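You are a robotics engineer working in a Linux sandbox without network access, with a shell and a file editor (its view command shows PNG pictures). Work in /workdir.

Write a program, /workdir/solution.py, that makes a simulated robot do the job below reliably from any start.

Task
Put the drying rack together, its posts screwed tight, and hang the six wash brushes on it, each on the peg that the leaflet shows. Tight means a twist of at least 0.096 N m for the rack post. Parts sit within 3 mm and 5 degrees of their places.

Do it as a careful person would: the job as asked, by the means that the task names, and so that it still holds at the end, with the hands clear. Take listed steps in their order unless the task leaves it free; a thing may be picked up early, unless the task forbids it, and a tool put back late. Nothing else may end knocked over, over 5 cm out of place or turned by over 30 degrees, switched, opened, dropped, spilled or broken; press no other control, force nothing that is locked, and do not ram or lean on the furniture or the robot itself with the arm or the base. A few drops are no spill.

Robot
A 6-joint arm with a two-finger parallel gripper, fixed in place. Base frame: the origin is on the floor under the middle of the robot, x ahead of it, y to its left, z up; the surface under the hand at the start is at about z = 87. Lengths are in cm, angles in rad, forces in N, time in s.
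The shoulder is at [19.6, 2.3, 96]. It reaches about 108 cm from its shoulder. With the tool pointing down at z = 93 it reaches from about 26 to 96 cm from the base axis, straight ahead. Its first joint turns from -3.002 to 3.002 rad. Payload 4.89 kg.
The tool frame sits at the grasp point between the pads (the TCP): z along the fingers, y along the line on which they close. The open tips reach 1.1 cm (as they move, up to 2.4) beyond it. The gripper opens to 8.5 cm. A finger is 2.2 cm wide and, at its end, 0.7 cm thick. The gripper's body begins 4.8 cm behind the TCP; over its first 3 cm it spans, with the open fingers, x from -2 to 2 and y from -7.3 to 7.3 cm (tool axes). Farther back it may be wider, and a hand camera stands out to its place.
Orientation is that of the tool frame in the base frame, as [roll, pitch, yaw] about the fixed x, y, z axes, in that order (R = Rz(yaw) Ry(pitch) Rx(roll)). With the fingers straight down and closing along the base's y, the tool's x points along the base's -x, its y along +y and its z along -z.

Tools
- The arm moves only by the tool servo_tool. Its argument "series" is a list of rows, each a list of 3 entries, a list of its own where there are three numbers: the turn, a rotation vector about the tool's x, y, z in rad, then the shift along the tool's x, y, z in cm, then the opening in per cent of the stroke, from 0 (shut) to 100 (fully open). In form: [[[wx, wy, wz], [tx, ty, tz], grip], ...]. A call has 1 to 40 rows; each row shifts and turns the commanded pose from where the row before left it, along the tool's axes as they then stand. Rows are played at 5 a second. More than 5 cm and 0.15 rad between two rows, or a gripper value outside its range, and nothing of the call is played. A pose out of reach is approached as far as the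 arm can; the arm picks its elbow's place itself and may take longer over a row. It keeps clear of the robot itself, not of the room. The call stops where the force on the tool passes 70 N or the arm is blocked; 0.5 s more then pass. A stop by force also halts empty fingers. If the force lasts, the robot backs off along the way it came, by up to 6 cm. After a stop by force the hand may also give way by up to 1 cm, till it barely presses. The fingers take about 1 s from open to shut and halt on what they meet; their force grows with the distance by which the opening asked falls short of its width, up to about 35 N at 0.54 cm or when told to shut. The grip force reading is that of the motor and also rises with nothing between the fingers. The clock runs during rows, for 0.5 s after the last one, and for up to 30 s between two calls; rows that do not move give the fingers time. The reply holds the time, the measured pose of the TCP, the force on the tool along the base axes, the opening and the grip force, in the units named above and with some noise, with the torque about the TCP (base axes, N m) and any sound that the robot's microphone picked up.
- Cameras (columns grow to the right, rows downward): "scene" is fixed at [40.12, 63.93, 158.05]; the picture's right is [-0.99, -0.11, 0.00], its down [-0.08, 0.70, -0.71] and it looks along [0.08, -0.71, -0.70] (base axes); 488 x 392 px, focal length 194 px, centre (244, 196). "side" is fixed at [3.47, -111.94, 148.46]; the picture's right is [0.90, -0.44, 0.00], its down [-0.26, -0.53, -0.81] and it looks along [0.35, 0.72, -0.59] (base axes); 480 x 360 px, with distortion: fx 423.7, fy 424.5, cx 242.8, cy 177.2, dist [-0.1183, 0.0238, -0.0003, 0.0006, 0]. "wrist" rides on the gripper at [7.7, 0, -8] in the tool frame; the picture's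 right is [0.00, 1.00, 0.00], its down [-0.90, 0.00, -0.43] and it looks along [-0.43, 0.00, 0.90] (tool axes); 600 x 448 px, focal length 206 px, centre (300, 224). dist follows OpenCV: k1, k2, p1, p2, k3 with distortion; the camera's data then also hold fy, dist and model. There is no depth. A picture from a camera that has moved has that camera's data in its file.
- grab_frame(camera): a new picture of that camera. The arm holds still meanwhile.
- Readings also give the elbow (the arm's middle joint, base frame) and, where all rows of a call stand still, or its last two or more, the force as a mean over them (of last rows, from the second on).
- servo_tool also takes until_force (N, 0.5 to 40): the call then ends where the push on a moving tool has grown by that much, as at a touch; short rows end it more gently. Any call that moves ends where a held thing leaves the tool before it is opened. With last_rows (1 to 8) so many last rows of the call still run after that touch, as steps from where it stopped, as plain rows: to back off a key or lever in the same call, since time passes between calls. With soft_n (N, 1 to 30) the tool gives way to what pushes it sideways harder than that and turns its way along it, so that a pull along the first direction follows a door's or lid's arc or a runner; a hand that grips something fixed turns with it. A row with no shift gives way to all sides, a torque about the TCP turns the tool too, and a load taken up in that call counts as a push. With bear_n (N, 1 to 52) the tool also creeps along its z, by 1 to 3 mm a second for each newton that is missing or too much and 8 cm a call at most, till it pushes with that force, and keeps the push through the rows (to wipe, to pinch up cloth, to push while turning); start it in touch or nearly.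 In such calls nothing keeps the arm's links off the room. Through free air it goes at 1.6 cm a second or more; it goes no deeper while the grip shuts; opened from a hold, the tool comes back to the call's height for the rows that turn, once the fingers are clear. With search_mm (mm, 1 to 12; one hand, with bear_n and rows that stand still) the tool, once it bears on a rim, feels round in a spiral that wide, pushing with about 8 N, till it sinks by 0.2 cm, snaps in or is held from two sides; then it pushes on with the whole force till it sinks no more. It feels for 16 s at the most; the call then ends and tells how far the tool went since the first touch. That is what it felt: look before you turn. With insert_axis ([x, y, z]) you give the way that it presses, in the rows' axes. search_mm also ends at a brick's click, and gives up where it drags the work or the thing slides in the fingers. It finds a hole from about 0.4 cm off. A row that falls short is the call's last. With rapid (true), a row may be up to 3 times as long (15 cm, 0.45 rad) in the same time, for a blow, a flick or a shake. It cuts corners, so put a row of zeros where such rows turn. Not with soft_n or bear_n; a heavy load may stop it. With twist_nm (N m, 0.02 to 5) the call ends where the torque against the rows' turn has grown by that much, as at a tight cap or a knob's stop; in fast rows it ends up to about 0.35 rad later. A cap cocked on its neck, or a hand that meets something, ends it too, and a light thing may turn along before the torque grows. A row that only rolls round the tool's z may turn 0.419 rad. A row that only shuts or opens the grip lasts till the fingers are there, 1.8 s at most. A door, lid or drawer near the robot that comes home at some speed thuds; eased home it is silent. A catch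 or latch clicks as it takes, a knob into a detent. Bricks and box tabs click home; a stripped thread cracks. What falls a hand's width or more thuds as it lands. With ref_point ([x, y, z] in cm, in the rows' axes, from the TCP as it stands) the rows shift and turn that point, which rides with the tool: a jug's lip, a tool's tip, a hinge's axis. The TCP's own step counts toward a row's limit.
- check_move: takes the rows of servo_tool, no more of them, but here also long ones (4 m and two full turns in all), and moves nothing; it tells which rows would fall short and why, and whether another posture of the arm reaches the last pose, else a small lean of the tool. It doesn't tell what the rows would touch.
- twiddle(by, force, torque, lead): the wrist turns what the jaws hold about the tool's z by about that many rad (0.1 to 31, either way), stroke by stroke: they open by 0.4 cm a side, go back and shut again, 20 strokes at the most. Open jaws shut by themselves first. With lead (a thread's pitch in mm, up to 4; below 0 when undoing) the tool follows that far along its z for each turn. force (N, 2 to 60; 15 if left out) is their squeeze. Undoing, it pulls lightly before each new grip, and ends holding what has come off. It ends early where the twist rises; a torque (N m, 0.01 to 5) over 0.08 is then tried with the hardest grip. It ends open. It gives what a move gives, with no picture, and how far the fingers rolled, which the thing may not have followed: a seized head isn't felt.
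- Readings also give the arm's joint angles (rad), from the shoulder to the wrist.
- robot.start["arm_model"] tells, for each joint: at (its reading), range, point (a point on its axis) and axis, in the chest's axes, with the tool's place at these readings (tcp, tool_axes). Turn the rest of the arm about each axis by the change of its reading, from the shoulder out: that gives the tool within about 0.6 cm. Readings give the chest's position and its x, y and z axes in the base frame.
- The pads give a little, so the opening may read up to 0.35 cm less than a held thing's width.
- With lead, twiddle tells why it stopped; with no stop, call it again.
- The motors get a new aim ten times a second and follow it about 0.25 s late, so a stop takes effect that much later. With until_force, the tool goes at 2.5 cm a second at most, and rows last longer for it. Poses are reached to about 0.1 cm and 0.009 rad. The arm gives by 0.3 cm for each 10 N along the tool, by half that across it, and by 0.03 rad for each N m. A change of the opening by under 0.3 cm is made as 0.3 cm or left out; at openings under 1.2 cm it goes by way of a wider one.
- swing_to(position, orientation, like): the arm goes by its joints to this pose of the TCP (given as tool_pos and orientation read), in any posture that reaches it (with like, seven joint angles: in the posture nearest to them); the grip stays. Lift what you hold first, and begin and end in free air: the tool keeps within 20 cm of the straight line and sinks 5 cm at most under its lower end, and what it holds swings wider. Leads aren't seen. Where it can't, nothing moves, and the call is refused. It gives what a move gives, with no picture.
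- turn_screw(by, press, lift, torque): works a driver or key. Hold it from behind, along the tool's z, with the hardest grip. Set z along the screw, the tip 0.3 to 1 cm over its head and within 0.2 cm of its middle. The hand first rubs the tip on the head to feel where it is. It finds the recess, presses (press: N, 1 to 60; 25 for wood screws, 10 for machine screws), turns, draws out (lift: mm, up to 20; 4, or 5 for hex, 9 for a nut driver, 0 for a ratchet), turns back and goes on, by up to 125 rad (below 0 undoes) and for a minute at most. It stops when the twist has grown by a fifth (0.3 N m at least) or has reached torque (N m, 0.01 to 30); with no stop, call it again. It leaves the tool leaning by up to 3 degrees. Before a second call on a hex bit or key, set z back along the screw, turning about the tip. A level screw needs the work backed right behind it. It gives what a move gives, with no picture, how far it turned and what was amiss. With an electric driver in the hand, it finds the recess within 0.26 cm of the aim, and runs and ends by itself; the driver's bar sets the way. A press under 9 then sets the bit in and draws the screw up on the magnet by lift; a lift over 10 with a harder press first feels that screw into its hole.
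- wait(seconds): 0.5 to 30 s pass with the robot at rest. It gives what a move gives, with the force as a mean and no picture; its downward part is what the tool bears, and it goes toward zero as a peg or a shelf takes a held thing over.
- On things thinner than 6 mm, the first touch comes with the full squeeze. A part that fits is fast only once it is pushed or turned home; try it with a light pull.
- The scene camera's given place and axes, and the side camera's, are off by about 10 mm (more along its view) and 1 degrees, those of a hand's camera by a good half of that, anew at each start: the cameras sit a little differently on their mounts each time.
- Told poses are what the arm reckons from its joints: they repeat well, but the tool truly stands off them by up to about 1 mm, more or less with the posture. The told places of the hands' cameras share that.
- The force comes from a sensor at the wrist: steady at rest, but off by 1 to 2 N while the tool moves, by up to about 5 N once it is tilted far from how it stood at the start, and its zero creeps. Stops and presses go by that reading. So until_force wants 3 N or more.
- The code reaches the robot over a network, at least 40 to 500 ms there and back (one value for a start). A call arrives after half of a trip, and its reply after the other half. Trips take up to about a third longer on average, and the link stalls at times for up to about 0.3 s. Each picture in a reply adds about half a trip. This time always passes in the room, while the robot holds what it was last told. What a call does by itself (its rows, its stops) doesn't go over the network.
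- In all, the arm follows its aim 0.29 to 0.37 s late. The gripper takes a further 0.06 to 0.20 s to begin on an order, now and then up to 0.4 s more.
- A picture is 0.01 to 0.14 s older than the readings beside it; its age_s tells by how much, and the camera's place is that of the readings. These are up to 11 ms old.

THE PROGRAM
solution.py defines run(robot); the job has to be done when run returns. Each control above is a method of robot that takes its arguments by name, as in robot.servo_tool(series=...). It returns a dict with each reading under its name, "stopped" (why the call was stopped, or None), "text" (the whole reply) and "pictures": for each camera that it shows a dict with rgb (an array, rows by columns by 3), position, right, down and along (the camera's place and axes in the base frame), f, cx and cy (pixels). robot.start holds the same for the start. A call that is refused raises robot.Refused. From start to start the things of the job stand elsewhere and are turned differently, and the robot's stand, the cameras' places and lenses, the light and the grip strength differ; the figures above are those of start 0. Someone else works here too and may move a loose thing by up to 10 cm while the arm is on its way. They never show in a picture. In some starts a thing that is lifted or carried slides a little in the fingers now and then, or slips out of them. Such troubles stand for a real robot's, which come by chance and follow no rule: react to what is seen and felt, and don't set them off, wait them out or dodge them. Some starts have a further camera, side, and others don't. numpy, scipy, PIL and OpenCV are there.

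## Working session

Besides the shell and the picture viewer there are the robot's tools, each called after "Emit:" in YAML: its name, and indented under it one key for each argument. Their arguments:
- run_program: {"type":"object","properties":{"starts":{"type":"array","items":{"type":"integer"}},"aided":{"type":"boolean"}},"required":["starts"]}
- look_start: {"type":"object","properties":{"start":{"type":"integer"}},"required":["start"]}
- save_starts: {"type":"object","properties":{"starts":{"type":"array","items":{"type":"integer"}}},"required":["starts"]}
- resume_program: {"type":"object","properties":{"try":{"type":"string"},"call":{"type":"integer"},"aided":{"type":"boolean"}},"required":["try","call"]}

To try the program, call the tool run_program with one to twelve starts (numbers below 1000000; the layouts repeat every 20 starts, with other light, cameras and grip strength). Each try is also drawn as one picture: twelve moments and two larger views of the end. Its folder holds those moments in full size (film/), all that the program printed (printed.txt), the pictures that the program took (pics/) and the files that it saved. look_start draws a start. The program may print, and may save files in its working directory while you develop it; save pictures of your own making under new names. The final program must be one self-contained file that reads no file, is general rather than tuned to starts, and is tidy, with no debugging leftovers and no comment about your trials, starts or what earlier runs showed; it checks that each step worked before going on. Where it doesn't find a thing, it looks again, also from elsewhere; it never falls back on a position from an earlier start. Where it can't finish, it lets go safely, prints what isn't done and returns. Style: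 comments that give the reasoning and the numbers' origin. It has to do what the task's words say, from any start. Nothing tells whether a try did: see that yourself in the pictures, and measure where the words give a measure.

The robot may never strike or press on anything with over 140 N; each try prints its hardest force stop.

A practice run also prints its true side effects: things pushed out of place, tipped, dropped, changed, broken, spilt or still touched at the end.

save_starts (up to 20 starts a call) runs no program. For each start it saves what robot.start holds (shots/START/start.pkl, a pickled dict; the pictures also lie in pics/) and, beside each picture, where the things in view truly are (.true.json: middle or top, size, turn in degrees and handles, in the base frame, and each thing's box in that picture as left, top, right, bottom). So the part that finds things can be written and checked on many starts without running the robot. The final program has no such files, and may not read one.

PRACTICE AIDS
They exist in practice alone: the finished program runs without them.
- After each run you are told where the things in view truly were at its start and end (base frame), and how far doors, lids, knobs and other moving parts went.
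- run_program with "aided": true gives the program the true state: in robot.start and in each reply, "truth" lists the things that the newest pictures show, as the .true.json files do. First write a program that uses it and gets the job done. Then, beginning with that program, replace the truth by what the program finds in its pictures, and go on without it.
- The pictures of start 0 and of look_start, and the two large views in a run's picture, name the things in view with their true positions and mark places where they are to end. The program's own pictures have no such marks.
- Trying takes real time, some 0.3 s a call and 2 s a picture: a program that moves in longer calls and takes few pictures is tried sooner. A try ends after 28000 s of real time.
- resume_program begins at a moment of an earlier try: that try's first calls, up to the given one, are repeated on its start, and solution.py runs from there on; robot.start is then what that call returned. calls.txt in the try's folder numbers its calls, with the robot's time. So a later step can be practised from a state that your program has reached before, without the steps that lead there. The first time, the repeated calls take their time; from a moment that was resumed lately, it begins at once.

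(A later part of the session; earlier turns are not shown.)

Emit:
run_program:
  starts: [0]
  aided: true

```text
start 0: the program ran to its end; ended at 615 s after 207 calls; force stops 0; side effects: none; picture: runs/016_start0/film.png
truly, at the start (base frame, cm): drying rack base middle [46.4, -61.9, 88.6], turned -89.0 degrees; drip dish middle [36.7, -56.6, 87.8], turned -89.0 degrees; drip dish middle [36.4, -69.5, 87.8], turned -88.0 degrees; peg rail middle [27.7, -60.9, 87.8], turned -86.0 degrees; red wash brush middle [30.3, -35.8, 88.5], turned -87.0 degrees; yellow wash brush middle [29.9, -23.5, 88.5], turned -87.0 degrees; green wash brush middle [31.1, -44.0, 88.5], turned -87.0 degrees; blue wash brush middle [30.5, -27.6, 88.5], turned -87.0 degrees; white wash brush middle [31.3, -39.8, 88.5], turned -87.0 degrees; black wash brush middle [31.1, -31.6, 88.5], turned -87.0 degrees; rack post middle [47.8, -29.8, 97.6], turned -86.0 degrees; rack post middle [48.2, -36.2, 97.6], turned -86.0 degrees; brush rest middle [31.4, -33.7, 87.6], turned -87.0 degrees; post holder middle [48.0, -33.0, 88.1], turned -86.0 degrees; lid middle [62.0, -29.0, 103.7], turned -180.0 degrees
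truly, at the end (base frame, cm): drying rack base middle [46.2, -61.7, 88.6], turned -89.0 degrees; drip dish middle [44.4, -55.9, 89.1], turned -90.0 degrees; drip dish middle [44.6, -67.5, 89.1], turned -89.0 degrees; peg rail middle [47.2, -61.7, 106.6], turned -89.0 degrees; red wash brush middle [30.3, -35.8, 88.5], turned -87.0 degrees; yellow wash brush middle [29.9, -23.5, 88.5], turned -87.0 degrees; green wash brush middle [31.1, -44.0, 88.5], turned -87.0 degrees; blue wash brush middle [30.5, -27.6, 88.5], turned -87.0 degrees; white wash brush middle [31.3, -39.8, 88.5], turned -87.0 degrees; black wash brush middle [31.1, -31.6, 88.5], turned -87.0 degrees; rack post middle [48.6, -54.0, 98.4], turned 97.0 degrees; rack post middle [48.8, -69.2, 98.4], turned 102.0 degrees; brush rest middle [31.4, -33.7, 87.6], turned -87.0 degrees; post holder middle [48.0, -33.0, 88.1], turned -86.0 degrees; glass storage jar middle [62.0, -29.0, 95.2], turned -180.0 degrees; lid middle [62.0, -29.0, 103.7], turned -180.0 degrees
truly, parts that move: art cupboard drawer slides from 0 (shut) to 445 (open) mm: 0 at the start, 0 to 0 on the way, 0 at the end
516]
      fit black brush v[73, 74] s0.81 l0.91 n309 step [-0.014 -0.008 -0.     0.     0.    -0.003] mid [ 31.112 -31.633  88.516]
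    #206 servo t615 14  [34.95, -35.5, 94.96] F [-0.1, 0.9, -0.3] w 2.73  
    #207 view 77
      fit red brush v[77] s0.84 l0.30 n287 step [-0.078  0.046  0.    -0.    -0.     0.002] mid [ 30.229 -35.76   88.447]
red brush: the red brush is not where it was
not done: red brush
............................................................................................................................................................................................................................................................................................................................................................................................................................................................................................................................................................................................................................................................................................................................................................................................................................................................................................................................................................................................................................................................................................................................................................................................................................................................................................................................................................................................................................................................................................................................................................
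#29 left dish: the dish is not where it was
#39 left dish: the dish is not where it was
#70 right dish: the arm did not get through: stopped in row 6: the held thing left the tool
#137 red brush: the red brush is not where it was
#147 red brush: the red brush is not where it was
#157 red brush: the red brush is not where it was
#167 red brush: the red brush is not where it was
#177 red brush: the red brush is not where it was
#187 red brush: the red brush is not where it was
#197 red brush: the red brush is not where it was
#207 red brush: the red brush is not where it was
cpu 58
```

```bash
cd /workdir && ls && wc -l src/*.py && cat src/a_geom.py src/b_arm.py
```

```text
build.sh
dev.sh
my
pics
runs
shots
solution.py
src
start0
tools
   85 src/a_geom.py
  173 src/b_arm.py
   84 src/c_search.py
  364 src/c_vision.py
  148 src/d_parts.py
  118 src/e_room.py
   35 src/exp_head.py
  312 src/f_bench.py
  353 src/g_job.py
   64 src/x_dev.py
   16 src/x_exp.py
   18 src/y1.py
   26 src/y2.py
   25 src/y3.py
   27 src/y4.py
   22 src/y5.py
   29 src/y6.py
   19 src/y7.py
 1918 total
import copy
import itertools

import cv2
import numpy as np
from scipy.ndimage import gaussian_filter1d, maximum_filter, maximum_filter1d
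from scipy.optimize import least_squares
from scipy.spatial.transform import Rotation

# ---------------------------------------------------------------------------------------------
# Poses: 4 x 4 matrices, cm and rad.
# ---------------------------------------------------------------------------------------------
X, Y, Z = np.eye(3)
inv = np.linalg.inv
norm = np.linalg.norm


def pose(place=(0, 0, 0), turn=None):
    T = np.eye(4)
    T[:3, 3] = place
    if turn is not None:
        T[:3, :3] = turn
    return T


def shift(x=0.0, y=0.0, z=0.0):
    return pose((x, y, z))


def spin(axis, angle):
    return pose(turn=Rotation.from_rotvec(np.multiply(axis, angle)).as_matrix())


def nudge(step):
    """The small move given as three shifts and a rotation vector."""
    return pose(step[:3], Rotation.from_rotvec(step[3:]).as_matrix())


def step_between(A, B):
    """The step, in A's axes, for which A @ nudge(step) is B."""
    D = inv(A) @ B
    return np.r_[D[:3, 3], Rotation.from_matrix(D[:3, :3]).as_rotvec()]


def apply(T, points):
    return np.asarray(points, float) @ T[:3, :3].T + T[:3, 3]


def unit(v):
    return v / np.maximum(norm(v, axis=-1, keepdims=True), 1e-9)


def wrap(angle):
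    return (angle + np.pi) % (2 * np.pi) - np.pi


def heading(T):
    return np.arctan2(T[1, 0], T[0, 0])


def level(x, y, z, yaw):
    return shift(x, y, z) @ spin(Z, yaw)


def bearing(v):
    return np.arctan2(v[1], v[0])


def apart(A, B):
    return norm(A[:3, 3] - B[:3, 3])


def lean(T):
    """The angle between a pose's z and the vertical."""
    return np.arccos(np.clip(T[2, 2], -1, 1))


def block(low, high, T=np.eye(4)):
    """A box between two corners in T's axes, as its middle's pose and its half sizes."""
    low, high = np.array(low, float), np.array(high, float)
    return T @ pose((low + high) / 2), (high - low) / 2


# Fingers straight down, with the camera on the side of the x axis.
DOWN = spin(X, np.pi)


# ---------------------------------------------------------------------------------------------
# The arm: kinematics, and moves given as poses in the base frame.
# ---------------------------------------------------------------------------------------------
class Trouble(Exception):
    """A step did not go as it should; the message says what was seen or felt."""


class Chain:
    """The six joints, in the posture that the arm starts in: elbow up, wrist not flipped."""

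    def __init__(self, start):
        model = start["arm_model"]
        point = np.array(model["point"], float) + start["chest position"]
        axis = np.array(model["axis"], float)
        across = axis[1]

        def in_plane(v):
            return norm(v - across * (v @ across))

        wrist = point[5] + axis[5] * ((point[6] - point[5]) @ axis[5])
        self.foot = point[0]
        self.upper, self.fore = in_plane(point[3] - point[1]), in_plane(point[4] - point[3])
        self.shoulder_side = (point[1] - point[0]) @ across
        self.elbow_side = (point[3] - point[0]) @ across
        self.wrist_side = (wrist - point[0]) @ across
        self.wrist_link = in_plane(wrist - point[4])
        self.hand = norm(np.array(model["tcp"]) + start["chest position"] - wrist)
        self.low, self.high = np.array(model["range"], float)[[0, 1, 3, 4, 5, 6]].T

    def joints(self, T):
        """The joint angles for a pose of the TCP, or None where the arm is too short."""
        z = T[:3, 2]
        wrist = T[:3, 3] - self.hand * z - self.foot
        radius = np.hypot(wrist[0], wrist[1])
        if radius < self.wrist_side + 1:
            return None
        q1 = np.arctan2(wrist[1], wrist[0]) - np.arcsin(self.wrist_side / radius)
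        out, across = self._plane(q1)
        q5 = np.arccos(np.clip(-z @ across, -1, 1))
        link = unit(np.cross(z, across))
        ahead, up = (wrist - self.wrist_link * link) @ out, (wrist - self.wrist_link * link)[2]
        bend = (ahead ** 2 + up ** 2 - self.upper ** 2 - self.fore ** 2) / (2 * self.upper * self.fore)
        if abs(bend) > 1:
            return None
        q3 = np.arccos(bend)
        q2 = np.arctan2(ahead, up) - np.arctan2(self.fore * np.sin(q3), self.upper + self.fore * bend)
        q4 = q2 + q3 - np.arctan2(-link[2], link @ out)
        q6 = np.arctan2(np.cross(-link, T[:3, 0]) @ z, -link @ T[:3, 0])
        return np.array([q1, q2, q3, q4, q5, q6])

    def spare(self, q):
        """How far the joint nearest to its limit is from it."""
        return -1.0 if q is None else min((q - self.low).min(), (self.high - q).min())

    def radius(self, z):
        """How far from the foot the tool gets pointing down at height z, with the elbow still bent."""
        stretch = 0.98 * (self.upper + self.fore)
        return np.hypot(np.sqrt(stretch ** 2 - (z + self.hand - self.foot[2]) ** 2) + self.wrist_link, self.wrist_side)

    def turn(self, q):
        """The tool's axes at these joint angles."""
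        out, across = self._plane(q[0])
        pitch = q[1] + q[2] - q[3]
        link = np.cos(pitch) * out - np.sin(pitch) * Z
        z = np.sin(q[4]) * np.cross(across, link) - np.cos(q[4]) * across
        x = -np.cos(q[5]) * link - np.sin(q[5]) * np.cross(z, link)
        return np.c_[x, np.cross(z, x), z]

    def spheres(self, T, q):
        """Rows of x, y, z and radius that cover the forearm and the wrist."""
        out, across = self._plane(q[0])
        wrist = T[:3, 3] - self.hand * T[:3, 2]
        middle = wrist - self.wrist_link * unit(np.cross(T[:3, 2], across))
        fore_end = middle - (self.wrist_side - self.elbow_side) * across
        elbow = self.foot + self.upper * (np.sin(q[1]) * out + np.cos(q[1]) * Z) + self.elbow_side * across
        links = ((wrist, middle, 3), (middle, fore_end, 4), (fore_end, elbow, 9))
        centres = np.vstack([np.linspace(a, b, count) for a, b, count in links])
        return np.c_[centres, np.full(len(centres), 5.8)]

    @staticmethod
    def _plane(q1):
        return np.array([np.cos(q1), np.sin(q1), 0]), np.array([-np.sin(q1), np.cos(q1), 0])


STROKE = 8.5  # cm between the open fingers


class Arm:
    """Keeps the readings and the commanded pose, from which the rows of each call go on."""

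    def __init__(self, robot):
        self.robot = robot
        self.chain = Chain(robot.start)
        self.read(robot.start)
        self.aim = self.T.copy()
        self.opening = min(100 * self.width / STROKE, 100.0)

    def read(self, reply):
        self.reply = reply
        self.T = pose(reply["tool_pos"], Rotation.from_euler("xyz", reply["orientation"]).as_matrix())
        self.force = np.array(reply["contact_force"], float)
        self.width = float(reply["grip_width"])
        self.stopped = reply.get("stopped")
        return reply

    def adopt(self, reply):
        """Take the readings of a call that moved the commanded pose by itself."""
        self.read(reply)
        self.aim = self.T.copy()
        return reply

    def play(self, poses, settle=1, **options):
        """Go through these poses, one a row. True unless the call was stopped."""
        rows = []
        for T in list(poses) + [poses[-1] if len(poses) else self.aim] * settle:
            step = step_between(self.aim, T)
            rows.append([step[3:].tolist(), step[:3].tolist(), self.opening])
            self.aim = T
        for first in range(0, len(rows), 40):
            self.read(self.robot.servo_tool(series=rows[first:first + 40], **options))
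            if self.stopped or "bear_n" in options or "soft_n" in options:
                self.aim = self.T.copy()
            if self.stopped:
                return False
        return True

    def way(self, start, goal, stride=3.0, swing=0.12):
        """Poses along the straight line, turning the way round that the last joint allows."""
        a, b = self.chain.joints(start), self.chain.joints(goal)
        step = step_between(start, goal)
        if norm(step[3:]) < 0.3 or a is None or b is None:
            def turn(s):
                return (start @ nudge(step * s))[:3, :3]
        else:
            def turn(s):
                return self.chain.turn(a + (b - a) * s)
        fine = Rotation.from_matrix([turn(s) for s in np.linspace(0, 1, 13)])
        angle = 12 * (fine[:-1].inv() * fine[1:]).magnitude().max()
        count = int(np.ceil(max(apart(start, goal) / stride, angle / swing, 1)))
        return [pose(start[:3, 3] + (goal[:3, 3] - start[:3, 3]) * s, turn(s))
                for s in np.arange(1, count) / count] + [goal]

    def route(self, goals, **pace):
        poses = [self.aim]
        for goal in goals:
            poses += self.way(poses[-1], goal, **pace)
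        return poses[1:]

    def go(self, *goals, **pace):
        """A move through free air. If it meets something, the hand goes a little way back."""
        poses = [self.aim] + self.route(goals, **pace)
        if not self.play(poses[1:]) or apart(self.T, goals[-1]) > 0.6:
            why = self.stopped or "it fell %.1f cm short" % apart(self.T, goals[-1])
            self.aim = self.T.copy()
            if norm(self.force) > 20 or "force" in why:
                came = poses[:1 + int(np.argmin([norm(step_between(self.T, T) * (1, 1, 1, 20, 20, 20)) for T in poses]))]
                self.play(self.route(came[-2:][::-1], stride=1.0))
            raise Trouble("the arm did not get through: %s" % why.split(";")[0])
        # The arm stands within half a step (0.05 cm, 0.0045 rad) of its aim. Any more is sag or
        # drift, which the next move is to make good.
        gap, turn = self.T[:3, 3] - self.aim[:3, 3], step_between(self.aim, self.T)[3:]
        self.aim = pose(gap - np.clip(gap, -0.06, 0.06)) @ self.aim @ spin(turn - np.clip(turn, -0.006, 0.006), 1)

    def feel(self, goal, force, stride=0.3):
        """A slow move that ends at a touch. True if it touched."""
        return not self.play(self.route([goal], stride=stride, swing=0.03), until_force=force)

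    def fingers(self, width):
        self.opening = float(np.clip(100 * width / STROKE, 0, 100))
        self.play([], settle=2)
        return self.width
```

```bash
cd /workdir && cat src/c_vision.py src/c_search.py
```

```text
# ---------------------------------------------------------------------------------------------
# Seeing: the parts' edges are fitted to pictures of the wrist camera.
# ---------------------------------------------------------------------------------------------
def tone(rgb):
    """Brightness, redness and blueness as logarithms, so that light and cast only add to them."""
    logs = np.log(np.maximum(rgb, 0) + 8.0)
    return np.stack([logs.mean(-1), logs[..., 0] - logs[..., 1], logs[..., 2] - logs[..., 1]], -1)


class View:
    """One picture of the wrist camera, with where the hand was and how wide it stood."""

    def __init__(self, picture, hand, width, lens):
        rgb = np.asarray(picture["rgb"])
        self.f = float(picture["f"])
        self.centre = np.array([picture["cx"], picture["cy"]], float) - 0.5  # pixel middles
        if picture.get("dist") is not None:
            fy = picture.get("fy", self.f)
            given = np.array([[self.f, 0, self.centre[0]], [0, fy, self.centre[1]], [0, 0, 1]])
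            square = np.array([[self.f, 0, self.centre[0]], [0, self.f, self.centre[1]], [0, 0, 1]])
            rgb = cv2.undistort(rgb, given, np.asarray(picture["dist"], float), None, square)
        self.rgb = rgb.astype(np.float32)
        self.hand, self.width = hand, width
        self.lens, self.screens, self._masks = lens, [], {}
        tones = tone(self.rgb[::4, ::4]).reshape(-1, 3)
        # Light wood is about 1.2 times as red, and 0.7 times as blue, as it is green.
        wooden = (tones[:, 0] > np.log(70)) & (np.abs(tones[:, 1:] - (0.25, -0.38)) < (0.17, 0.2)).all(1)
        self.wood = np.median(tones[wooden] if wooden.mean() > 0.02 else tones, axis=0)

    @property
    def camera(self):
        return self.hand @ self.lens.mount

    def pixels(self, points):
        q = apply(inv(self.camera), points)
        return self.f * q[..., :2] / np.maximum(q[..., 2:], 0.3) + self.centre

    def sample(self, uv, image=None):
        uv = np.clip(uv, -1e4, 1e4).astype(np.float32)
        return cv2.remap(self.rgb if image is None else image, uv[..., 0], uv[..., 1],
                         cv2.INTER_LINEAR, borderMode=cv2.BORDER_CONSTANT)

    def free(self):
        """Where the picture shows the room and not the gripper or its own border."""
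        key = (self.lens.mount.tobytes(), self.lens.doubt_px)
        if key not in self._masks:
            mask = np.zeros(self.rgb.shape[:2], np.uint8)
            for corners in gripper_blocks(self.width):
                uv = np.clip(self.pixels(apply(self.hand, corners)), -4000, 4000)
                cv2.fillConvexPoly(mask, cv2.convexHull(np.round(uv).astype(np.int32)), 1)
            grow = 2 * self.lens.doubt_px + 1
            mask = cv2.dilate(mask, np.ones((grow, grow), np.uint8))
            mask[:3] = mask[-3:] = mask[:, :3] = mask[:, -3:] = 1
            self._masks.clear()
            self._masks[key] = 1 - mask
        return self._masks[key]

    def behind(self, blocks):
        """The same view, in which these boxes hide what lies behind them."""
        view = copy.copy(self)
        view.screens = blocks
        return view

    def shows(self, points):
        shown = (apply(inv(self.camera), points)[..., 2] > 1.0) & (self.colours(points, self.free()) > 0)
        if self.screens:
            into = inv(np.array([middle for middle, _ in self.screens]))
            # A point right beside a box's outline would be drawn onto that outline.
            half = np.array([half for _, half in self.screens])[:, None] + 0.12
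            eye = (into @ self.camera[:, 3])[:, None, :3]
            ray = (points - self.camera[:3, 3]) @ into[:, :3, :3].transpose(0, 2, 1) + 1e-9
            cuts = np.array([(-half - eye) / ray, (half - eye) / ray])
            enter, leave = cuts.min(0).max(-1), cuts.max(0).min(-1)
            shown &= ~((enter < leave) & (enter < 1) & (leave > 0)).any(0)
        return shown

    def colours(self, points, image=None):
        uv = self.pixels(points)
        return self.sample(uv, image) if uv.ndim == 3 else self.sample(uv[None], image)[0]


class Lens:
    """The wrist camera's place on the hand: as told at first, then as calibrated."""

    def __init__(self, mount):
        self.told = self.mount = mount
        self.doubt_px = 22  # 1 cm at the fingers' distance, until the camera is calibrated


def told_camera(picture):
    axes = np.array([picture["right"], picture["down"], picture["along"]], float).T
    return pose(picture["position"], Rotation.from_matrix(axes).as_matrix())


def box(xs, ys, zs):
    return np.array(list(itertools.product(xs, ys, zs)), float)


def tip_reach(width):
    """How far the finger tips stand beyond the TCP: they swing on 5.7 cm links."""
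    return -3.25 + np.sqrt(5.65 ** 2 - min(max(width / 2 - 0.6, -0.6), 3.7) ** 2)


def gripper_blocks(width):
    """Convex blocks, in the tool's axes, that cover what the camera sees of the gripper."""
    half, tip = width / 2, tip_reach(width)
    blocks = [np.vstack([box((-1.9, 1.9), (-1.7, 1.7), (-5.2,)), box((-2.0, 2.6), (-3.2, 3.2), (-6.3,)),
                         box((-2.0, 3.7), (-3.7, 3.7), (-9.0,))])]
    for side in (1, -1):
        flip = np.array([1, side, 1])
        pad = box((-1.1, 1.1), (half, half + 0.75), (tip - 3.8, tip))
        back = np.vstack([box((-0.8, 0.8), (half + 0.5, half + 1.25), (tip - 0.8,)),
                          box((-1.3, 1.3), (half + 0.3, half + 2.2), (tip - 3.8,))])
        knuckle = box((-1.5, 1.5), (half + 0.1, half + 3.0), (tip - 5.2, tip - 3.7))
        links = np.vstack([box((-1.9, 1.9), (half + 0.1, half + 3.0), (tip - 4.9,)),
                           box((-1.9, 1.9), (0.6, 7.0), (-8.5,))])
        blocks += [block * flip for block in (pad, back, knuckle, links)]
    return blocks


class Edges:
    """Points along a part's edges, in its own axes.

    Each has its place, the edge's direction, and the outward normals of the two faces that meet
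    there. The second normal is as long as its face is wide. A point with a radius lies on the
    axis of a round piece and stands for that piece's outline, whichever way it is seen.
    """

    def __init__(self, *tables):
        self.table = np.vstack(tables)
        self.place, self.way, self.top, self.side = (self.table[:, i:i + 3] for i in (0, 3, 6, 9))
        self.radius = self.table[:, 12]

    def where(self, keep):
        return Edges(self.table[keep])


def outline(corners, z, up=1, side=0.0, closed=True, pitch=0.2):
    """Edge points of a counter-clockwise outline on a face at height z that looks up or down."""
    corners = np.asarray(corners, float)
    if closed:
        corners = np.vstack([corners, corners[:1]])
    run = np.r_[0, np.cumsum(norm(np.diff(corners, axis=0), axis=1))]
    count = max(int(round(run[-1] / pitch)), 1)
    at = (np.arange(count) + 0.5) * run[-1] / count
    piece = np.searchsorted(run, at) - 1
    way = unit(corners[piece + 1] - corners[piece])
    table = np.zeros((count, 13))
    table[:, :2] = corners[piece] + way * (at - run[piece])[:, None]
    table[:, 2], table[:, 3:5], table[:, 8] = z, way, up
    table[:, 9], table[:, 10] = way[:, 1] * side, -way[:, 0] * side
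    return table


def prism(corners, low, high, **options):
    return np.vstack([outline(corners, high, 1, high - low, **options),
                      outline(corners, low, -1, high - low, **options)])


def rod(start, end, radius, end_radius=None, pitch=0.2):
    start, end = np.asarray(start, float), np.asarray(end, float)
    count = max(int(round(norm(end - start) / pitch)), 1)
    at = (np.arange(count) + 0.5) / count
    table = np.zeros((count, 13))
    table[:, :3] = start + at[:, None] * (end - start)
    table[:, 3:6] = unit(end - start)
    table[:, 12] = radius + at * ((radius if end_radius is None else end_radius) - radius)
    other = table.copy()
    other[:, 12] *= -1
    return np.vstack([table, other])


def moved(T, table):
    out = table.copy()
    out[:, :3] = apply(T, table[:, :3])
    for i in (3, 6, 9):
        out[:, i:i + 3] = table[:, i:i + 3] @ T[:3, :3].T
    return out


def arc(x, y, radius, start=0.0, end=2 * np.pi, count=24):
    angles = np.linspace(start, end, count + 1)
    return np.c_[x + radius * np.cos(angles), y + radius * np.sin(angles)]


def circle(x, y, radius):
    return arc(x, y, radius)[:-1]


def oblong(length, width, radius=0.0, x=0.0, y=0.0):
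    return np.vstack([arc(x + i * (length / 2 - radius), y + j * (width / 2 - radius), radius,
                          k * np.pi / 2, (k + 1) * np.pi / 2, 6 if radius else 0)
                      for k, (i, j) in enumerate(((1, 1), (-1, 1), (-1, -1), (1, -1)))])


PROFILE_STEP = 0.5  # pixels between samples across an edge


class Trace:
    """A part's visible edges as one view would show them, and the contrast found across them."""

    def __init__(self, edges, T, view, reach):
        eye = apply(inv(T), view.camera[:3, 3])
        sight = eye - edges.place
        distance = norm(sight, axis=1)
        across = np.cross(edges.way, unit(sight))
        slant = norm(across, axis=1)
        ratio = np.clip(edges.radius / np.maximum(distance * slant, 1e-6), -1, 1)
        toward = np.cross(unit(across), edges.way)
        points = edges.place + edges.radius[:, None] * (
            unit(across) * np.sqrt(1 - ratio ** 2)[:, None] + toward * ratio[:, None])
        top_seen = (sight * edges.top).sum(1) > 0.1 * distance
        side_px = view.f * (sight * edges.side).sum(1) / distance ** 2
        # Two edges under 2 px apart blur into one, which lies on neither of them.
        crease = np.where(top_seen, (side_px < 0.4) | (side_px > 2.0), side_px > 2.0)
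        seen = np.where(edges.radius != 0, slant > 0.25, crease & (slant > 0.1))
        self.seen = seen & view.shows(apply(T, points))
        self.count = int(self.seen.sum())
        if not self.count:
            return
        points, way = points[self.seen], edges.way[self.seen]
        self.uv = view.pixels(apply(T, points))
        along = unit(view.pixels(apply(T, points + 0.01 * way)) - self.uv)
        self.normal = np.c_[along[:, 1], -along[:, 0]]

        # Pixels across the edge for each step of the part, and for each step of the camera.
        to_camera = inv(view.camera) @ T
        q = apply(to_camera, points)
        slope = view.f / q[:, 2:] * np.c_[self.normal, -(self.normal * q[:, :2]).sum(1) / q[:, 2]]
        self.by_camera = -np.c_[slope, np.cross(q, slope)]
        slope = slope @ to_camera[:3, :3]
        self.by_part = np.c_[slope, np.cross(points, slope)]

        self.half = int(np.ceil(reach / PROFILE_STEP)) + 2
        offsets = np.arange(-self.half, self.half + 1) * PROFILE_STEP
        line = self.uv[:, None] + offsets[None, :, None] * self.normal[:, None]
        colour = sum(view.sample(line + k * along[:, None]) for k in (-1, 0, 1)) / 3
        change = gaussian_filter1d(colour, 1.2, axis=1, order=1, mode="nearest") / PROFILE_STEP
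        # Shadows change brightness alone, so a change of hue counts for more.
        grey = change.mean(2, keepdims=True)
        self.slope = norm(grey + 2.0 * (change - grey), axis=2) / np.sqrt(3)
        light = gaussian_filter1d(colour.mean(2), 5.0, axis=1, mode="nearest")
        contrast = self.slope / (light + 25.0)
        usable = view.sample(line, view.free()) > 0
        self.strength = usable * contrast ** 2 / (contrast ** 2 + 0.03 ** 2)
        self.peak = np.zeros_like(usable)
        self.peak[:, 1:-1] = ((self.slope[:, 1:-1] >= self.slope[:, :-2])
                              & (self.slope[:, 1:-1] > self.slope[:, 2:]))

    def nearest(self, spread):
        """For each point the offset in pixels of the likeliest edge, and that edge's strength."""
        offsets = np.arange(-self.half, self.half + 1) * PROFILE_STEP
        merit = self.peak * self.strength * np.sqrt(self.slope) * np.exp(-0.5 * (offsets / spread) ** 2)
        best = np.clip(merit.argmax(1), 1, len(offsets) - 2)
        rows = np.arange(self.count)
        before, at, after = (self.slope[rows, best + k] for k in (-1, 0, 1))
        fine = np.clip(0.5 * (before - after) / np.minimum(before - 2 * at + after, -1e-6), -1, 1)
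        return offsets[best] + fine * PROFILE_STEP, self.strength[rows, best] * self.peak[rows, best]

    def merit(self, steps, blur):
        """How much edge the points would lie on after each of these steps of the part."""
        ridge = maximum_filter1d(self.peak * self.strength, 1 + 2 * int(blur / PROFILE_STEP / 2), axis=1)
        ridge = gaussian_filter1d(ridge, max(blur / PROFILE_STEP / 2, 1.0), axis=1)
        index = np.rint(steps @ self.by_part.T / PROFILE_STEP).astype(int) + self.half
        return ridge[np.arange(self.count), np.clip(index, 0, 2 * self.half)].sum(1)


def traces(edges, T, views, reach):
    found = (Trace(edges, T, view, reach) for view in views)
    return [trace for trace in found if trace.count]


def weights(offset, strength, spread):
    return strength / (1 + (offset / (0.5 * spread)) ** 2) ** 2


class Fit:
    """A part's pose, the share of its visible edges found there, and how many were in view."""

    def __init__(self, T, support=0.0, count=0):
        self.T, self.support, self.count = T, support, count
        self.sureness = np.zeros((6, 6))  # the inverse covariance of a step from T
        self.likeness = 1.0  # how well the colour agrees

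    @property
    def merit(self):
        """True fits score 0.6 to 0.9, and fits to grain, shadows or other things under 0.5."""
        return self.support * min(self.likeness / 0.55, 1) * min(self.count / 60, 1)

    @property
    def good(self):
        return self.merit > 0.5


def fit(edges, T, views, doubt):
    """Fit a part to views. `doubt` is how far off T may be, in each of the part's six freedoms."""
    doubt = np.asarray(doubt, float)
    start, random = T, np.random.default_rng(0)
    # A random search, narrowing round its best tries, gets past the neighbouring edges that
    # would trap a descent.
    for scale in (1.0, 0.3):
        probe = traces(edges, T, views, 1.0)
        if not probe:
            return Fit(start)
        swing = np.percentile(np.concatenate([norm(t.by_part * doubt, axis=1) for t in probe]), 80) * scale
        if swing < 0.5:
            break
        found, steps = traces(edges, T, views, min(2 * swing + 2, 60)), np.zeros((1, 6))
        for width in (1.0, 0.4, 0.2, 0.1):
            tries = np.repeat(steps, 1200 // len(steps), axis=0)
            steps = np.vstack([steps, tries + random.uniform(-1, 1, tries.shape) * doubt * scale * width])
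            steps = np.clip(steps, -1.2 * doubt * scale, 1.2 * doubt * scale)
            merit = sum(t.merit(steps, 0.25 * swing * width) for t in found)
            steps = steps[np.argsort(1.5 * ((steps / np.maximum(doubt, 1e-6)) ** 2).sum(1) - merit)[:40]]
        T = T @ nudge(steps[0])
    for spread in (1.5, 1.0, 1.0, 0.7, 0.7):
        stiff = np.diag(1 / np.maximum(doubt, 1e-5) ** 2)
        normal, right = stiff.copy(), -stiff @ step_between(start, T)
        for trace in traces(edges, T, views, 3.0):
            offset, strength = trace.nearest(spread)
            w = weights(offset, strength, spread) / 0.5 ** 2
            normal += trace.by_part.T @ (trace.by_part * w[:, None])
            right += trace.by_part.T @ (w * offset)
        T = T @ nudge(np.linalg.solve(normal, right))
    found = rate(edges, T, views)
    found.sureness = normal - stiff
    return found


def rate(edges, T, views):
    found = [trace.nearest(0.7) for trace in traces(edges, T, views, 3.0)]
    if not found:
        return Fit(T)
    offset, strength = (np.concatenate(column) for column in zip(*found))
    return Fit(T, float(np.mean(strength * np.exp(-0.5 * (offset / 0.6) ** 2))), len(offset))


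def calibrate(lens, T, sightings):
    """Find the camera's true place on the hand from sightings, pairs of a view and a fit, of a
    thing that lies level near T. With the right mount they all tell of the same pose.

    Returns that pose and the number of sightings that agree with it.
    """
    # The arm's own errors, 0.04 cm and 0.002 rad, bound what one view can tell.
    floor = np.diag(np.repeat([0.04, 0.002], 3) ** 2)
    seen = [(view.hand, inv(view.camera) @ found.T, np.linalg.cholesky(inv(inv(found.sureness + 1e-3 * np.eye(6)) + floor)).T)
            for view, found in sightings]

    def placed(p):
        return shift(*p[6:9]) @ T @ spin(Z, p[9])

    def misfit(p):
        mount = lens.mount @ nudge(p[:6])
        told = step_between(lens.told, mount) / np.repeat([0.8, 0.012], 3)
        return np.concatenate([told] + [root @ step_between(sighted, inv(hand @ mount) @ placed(p))
                                        for hand, sighted, root in seen])

    p = least_squares(misfit, np.zeros(10), x_scale="jac").x
    p = least_squares(misfit, p, x_scale="jac", loss="cauchy", f_scale=2.0).x
    agreeing = int((norm(misfit(p)[6:].reshape(-1, 6), axis=1) < 6).sum())
    lens.mount = lens.mount @ nudge(p[:6])
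    return placed(p), agreeing


def edge_field(rgb):
    """For each pixel how sure an edge is (0 to 1) and, as an angle doubled, which way it faces."""
    smooth = cv2.GaussianBlur(rgb, (0, 0), 0.7)
    light = cv2.GaussianBlur(rgb.mean(2), (0, 0), 2.5) + 25.0
    change = (cv2.Sobel(smooth, -1, 1, 0) + 1j * cv2.Sobel(smooth, -1, 0, 1)) / 8
    grey = change.mean(2, keepdims=True)
    doubled = ((grey + 2.0 * (change - grey)) ** 2).mean(2) / light ** 2
    return doubled / (np.abs(doubled) + 0.035 ** 2)


def peaks(score, size):
    """The indices of the highest local maxima, best first."""
    found = np.argwhere((score == maximum_filter(score, size, mode="wrap")) & (score > -0.15))
    return found[np.argsort(-score[tuple(found.T)])[:40]]


def grid(centre, half, pitch, z):
    ticks = np.arange(-half, half, pitch)
    x, y = np.meshgrid(centre[0] + ticks, centre[1] + ticks)
    return np.dstack([x, y, np.full_like(x, z)])


def search_lying(part, lying, views, centre, half):
    """Likely poses of a part that rests as `lying` has it, but anywhere and turned any way.

    The views are redrawn as a plan at the height of the part's upper edges, and the part's
    drawing, edges and paint, is slid and turned over that plan.
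    """
    pitch = part.grain
    table = moved(lying, part.edges.table)
    place, way, radius = table[:, :3], table[:, 3:6], table[:, 12]
    place = place + radius[:, None] * unit(np.cross(way, Z))
    upper = (np.abs(way[:, 2]) < 0.5) & ((radius != 0) | (table[:, 8] > 0.5))
    place, way = place[upper], way[upper]
    middle = np.r_[(place.min(0) + place.max(0))[:2] / 2, 0]
    paint = apply(lying, part.paint) - middle
    place = place - middle

    places = grid(centre, half, pitch, place[:, 2].mean())
    plan, cover = np.zeros(places.shape, np.float32), np.zeros(places.shape[:2], np.float32)
    for view in views:
        rgb = view.colours(places)
        shown = cv2.erode(view.shows(places).astype(np.uint8), np.ones((5, 5), np.uint8))
        field = edge_field(rgb)
        plan += shown[..., None] * np.dstack([field.real, field.imag, part.likeness(tone(rgb) - view.wood) - 1])
        cover += shown
    plan /= np.maximum(cover, 1)[..., None]

    reach = int(norm(place[:, :2], axis=1).max() / pitch) + 2
    plan = cv2.copyMakeBorder(plan, reach, reach, reach, reach, cv2.BORDER_CONSTANT)
    span = np.pi if part.even else 2 * np.pi
    yaws = np.linspace(0, span, int(span * reach / 2.5), endpoint=False)
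    scores = np.zeros((len(yaws), *cover.shape), np.float32)
    for k, yaw in enumerate(yaws):
        drawing = np.zeros((2 * reach + 1, 2 * reach + 1, 3), np.float32)
        facing = -np.exp(2j * (np.arctan2(way[:, 1], way[:, 0]) + yaw)) / len(place)
        for points, layer, value in ((place, 0, facing.real), (place, 1, facing.imag), (paint, 2, 0.5 / len(paint))):
            cell = np.rint(apply(spin(Z, yaw), points) / pitch).astype(int) + reach
            np.add.at(drawing, (cell[:, 1], cell[:, 0], layer), value)
        scores[k] = cv2.matchTemplate(plan, drawing, cv2.TM_CCORR)
    return [level(*places[row, column, :2], 0, yaws[k]) @ pose(-middle) @ lying
            for k, row, column in peaks(scores, (9, 15, 15))]


def search_standing(radius, low, high, views, centre, half):
    """Likely places of an upright rod: where both its flanks lie on edges in all the views."""
    places = grid(centre, half, 0.25, 0.0)
    total, cover = np.zeros(places.shape[:2]), np.zeros(places.shape[:2])
    for view in views:
        field = edge_field(view.rgb)
        field = np.dstack([field.real, field.imag, view.free()]).astype(np.float32)
        flank = radius * unit(np.cross(places - view.camera[:3, 3], Z))
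        for side in (-1, 1):
            ends = [view.pixels(places + side * flank + z * Z) for z in (low, high)]
            run = (ends[1] - ends[0]) @ (1, 1j)
            facing = -np.conj(run / np.maximum(np.abs(run), 20)) ** 2
            for z in np.linspace(low, high, 8):
                seen = view.colours(places + side * flank + z * Z, field)
                total += seen[..., 2] * ((seen[..., 0] + 1j * seen[..., 1]) * facing).real
                cover += seen[..., 2]
    score = total / np.maximum(cover, 0.7 * 16 * len(views))
    return [places[row, column, :2] for row, column in peaks(score, 9)]
```

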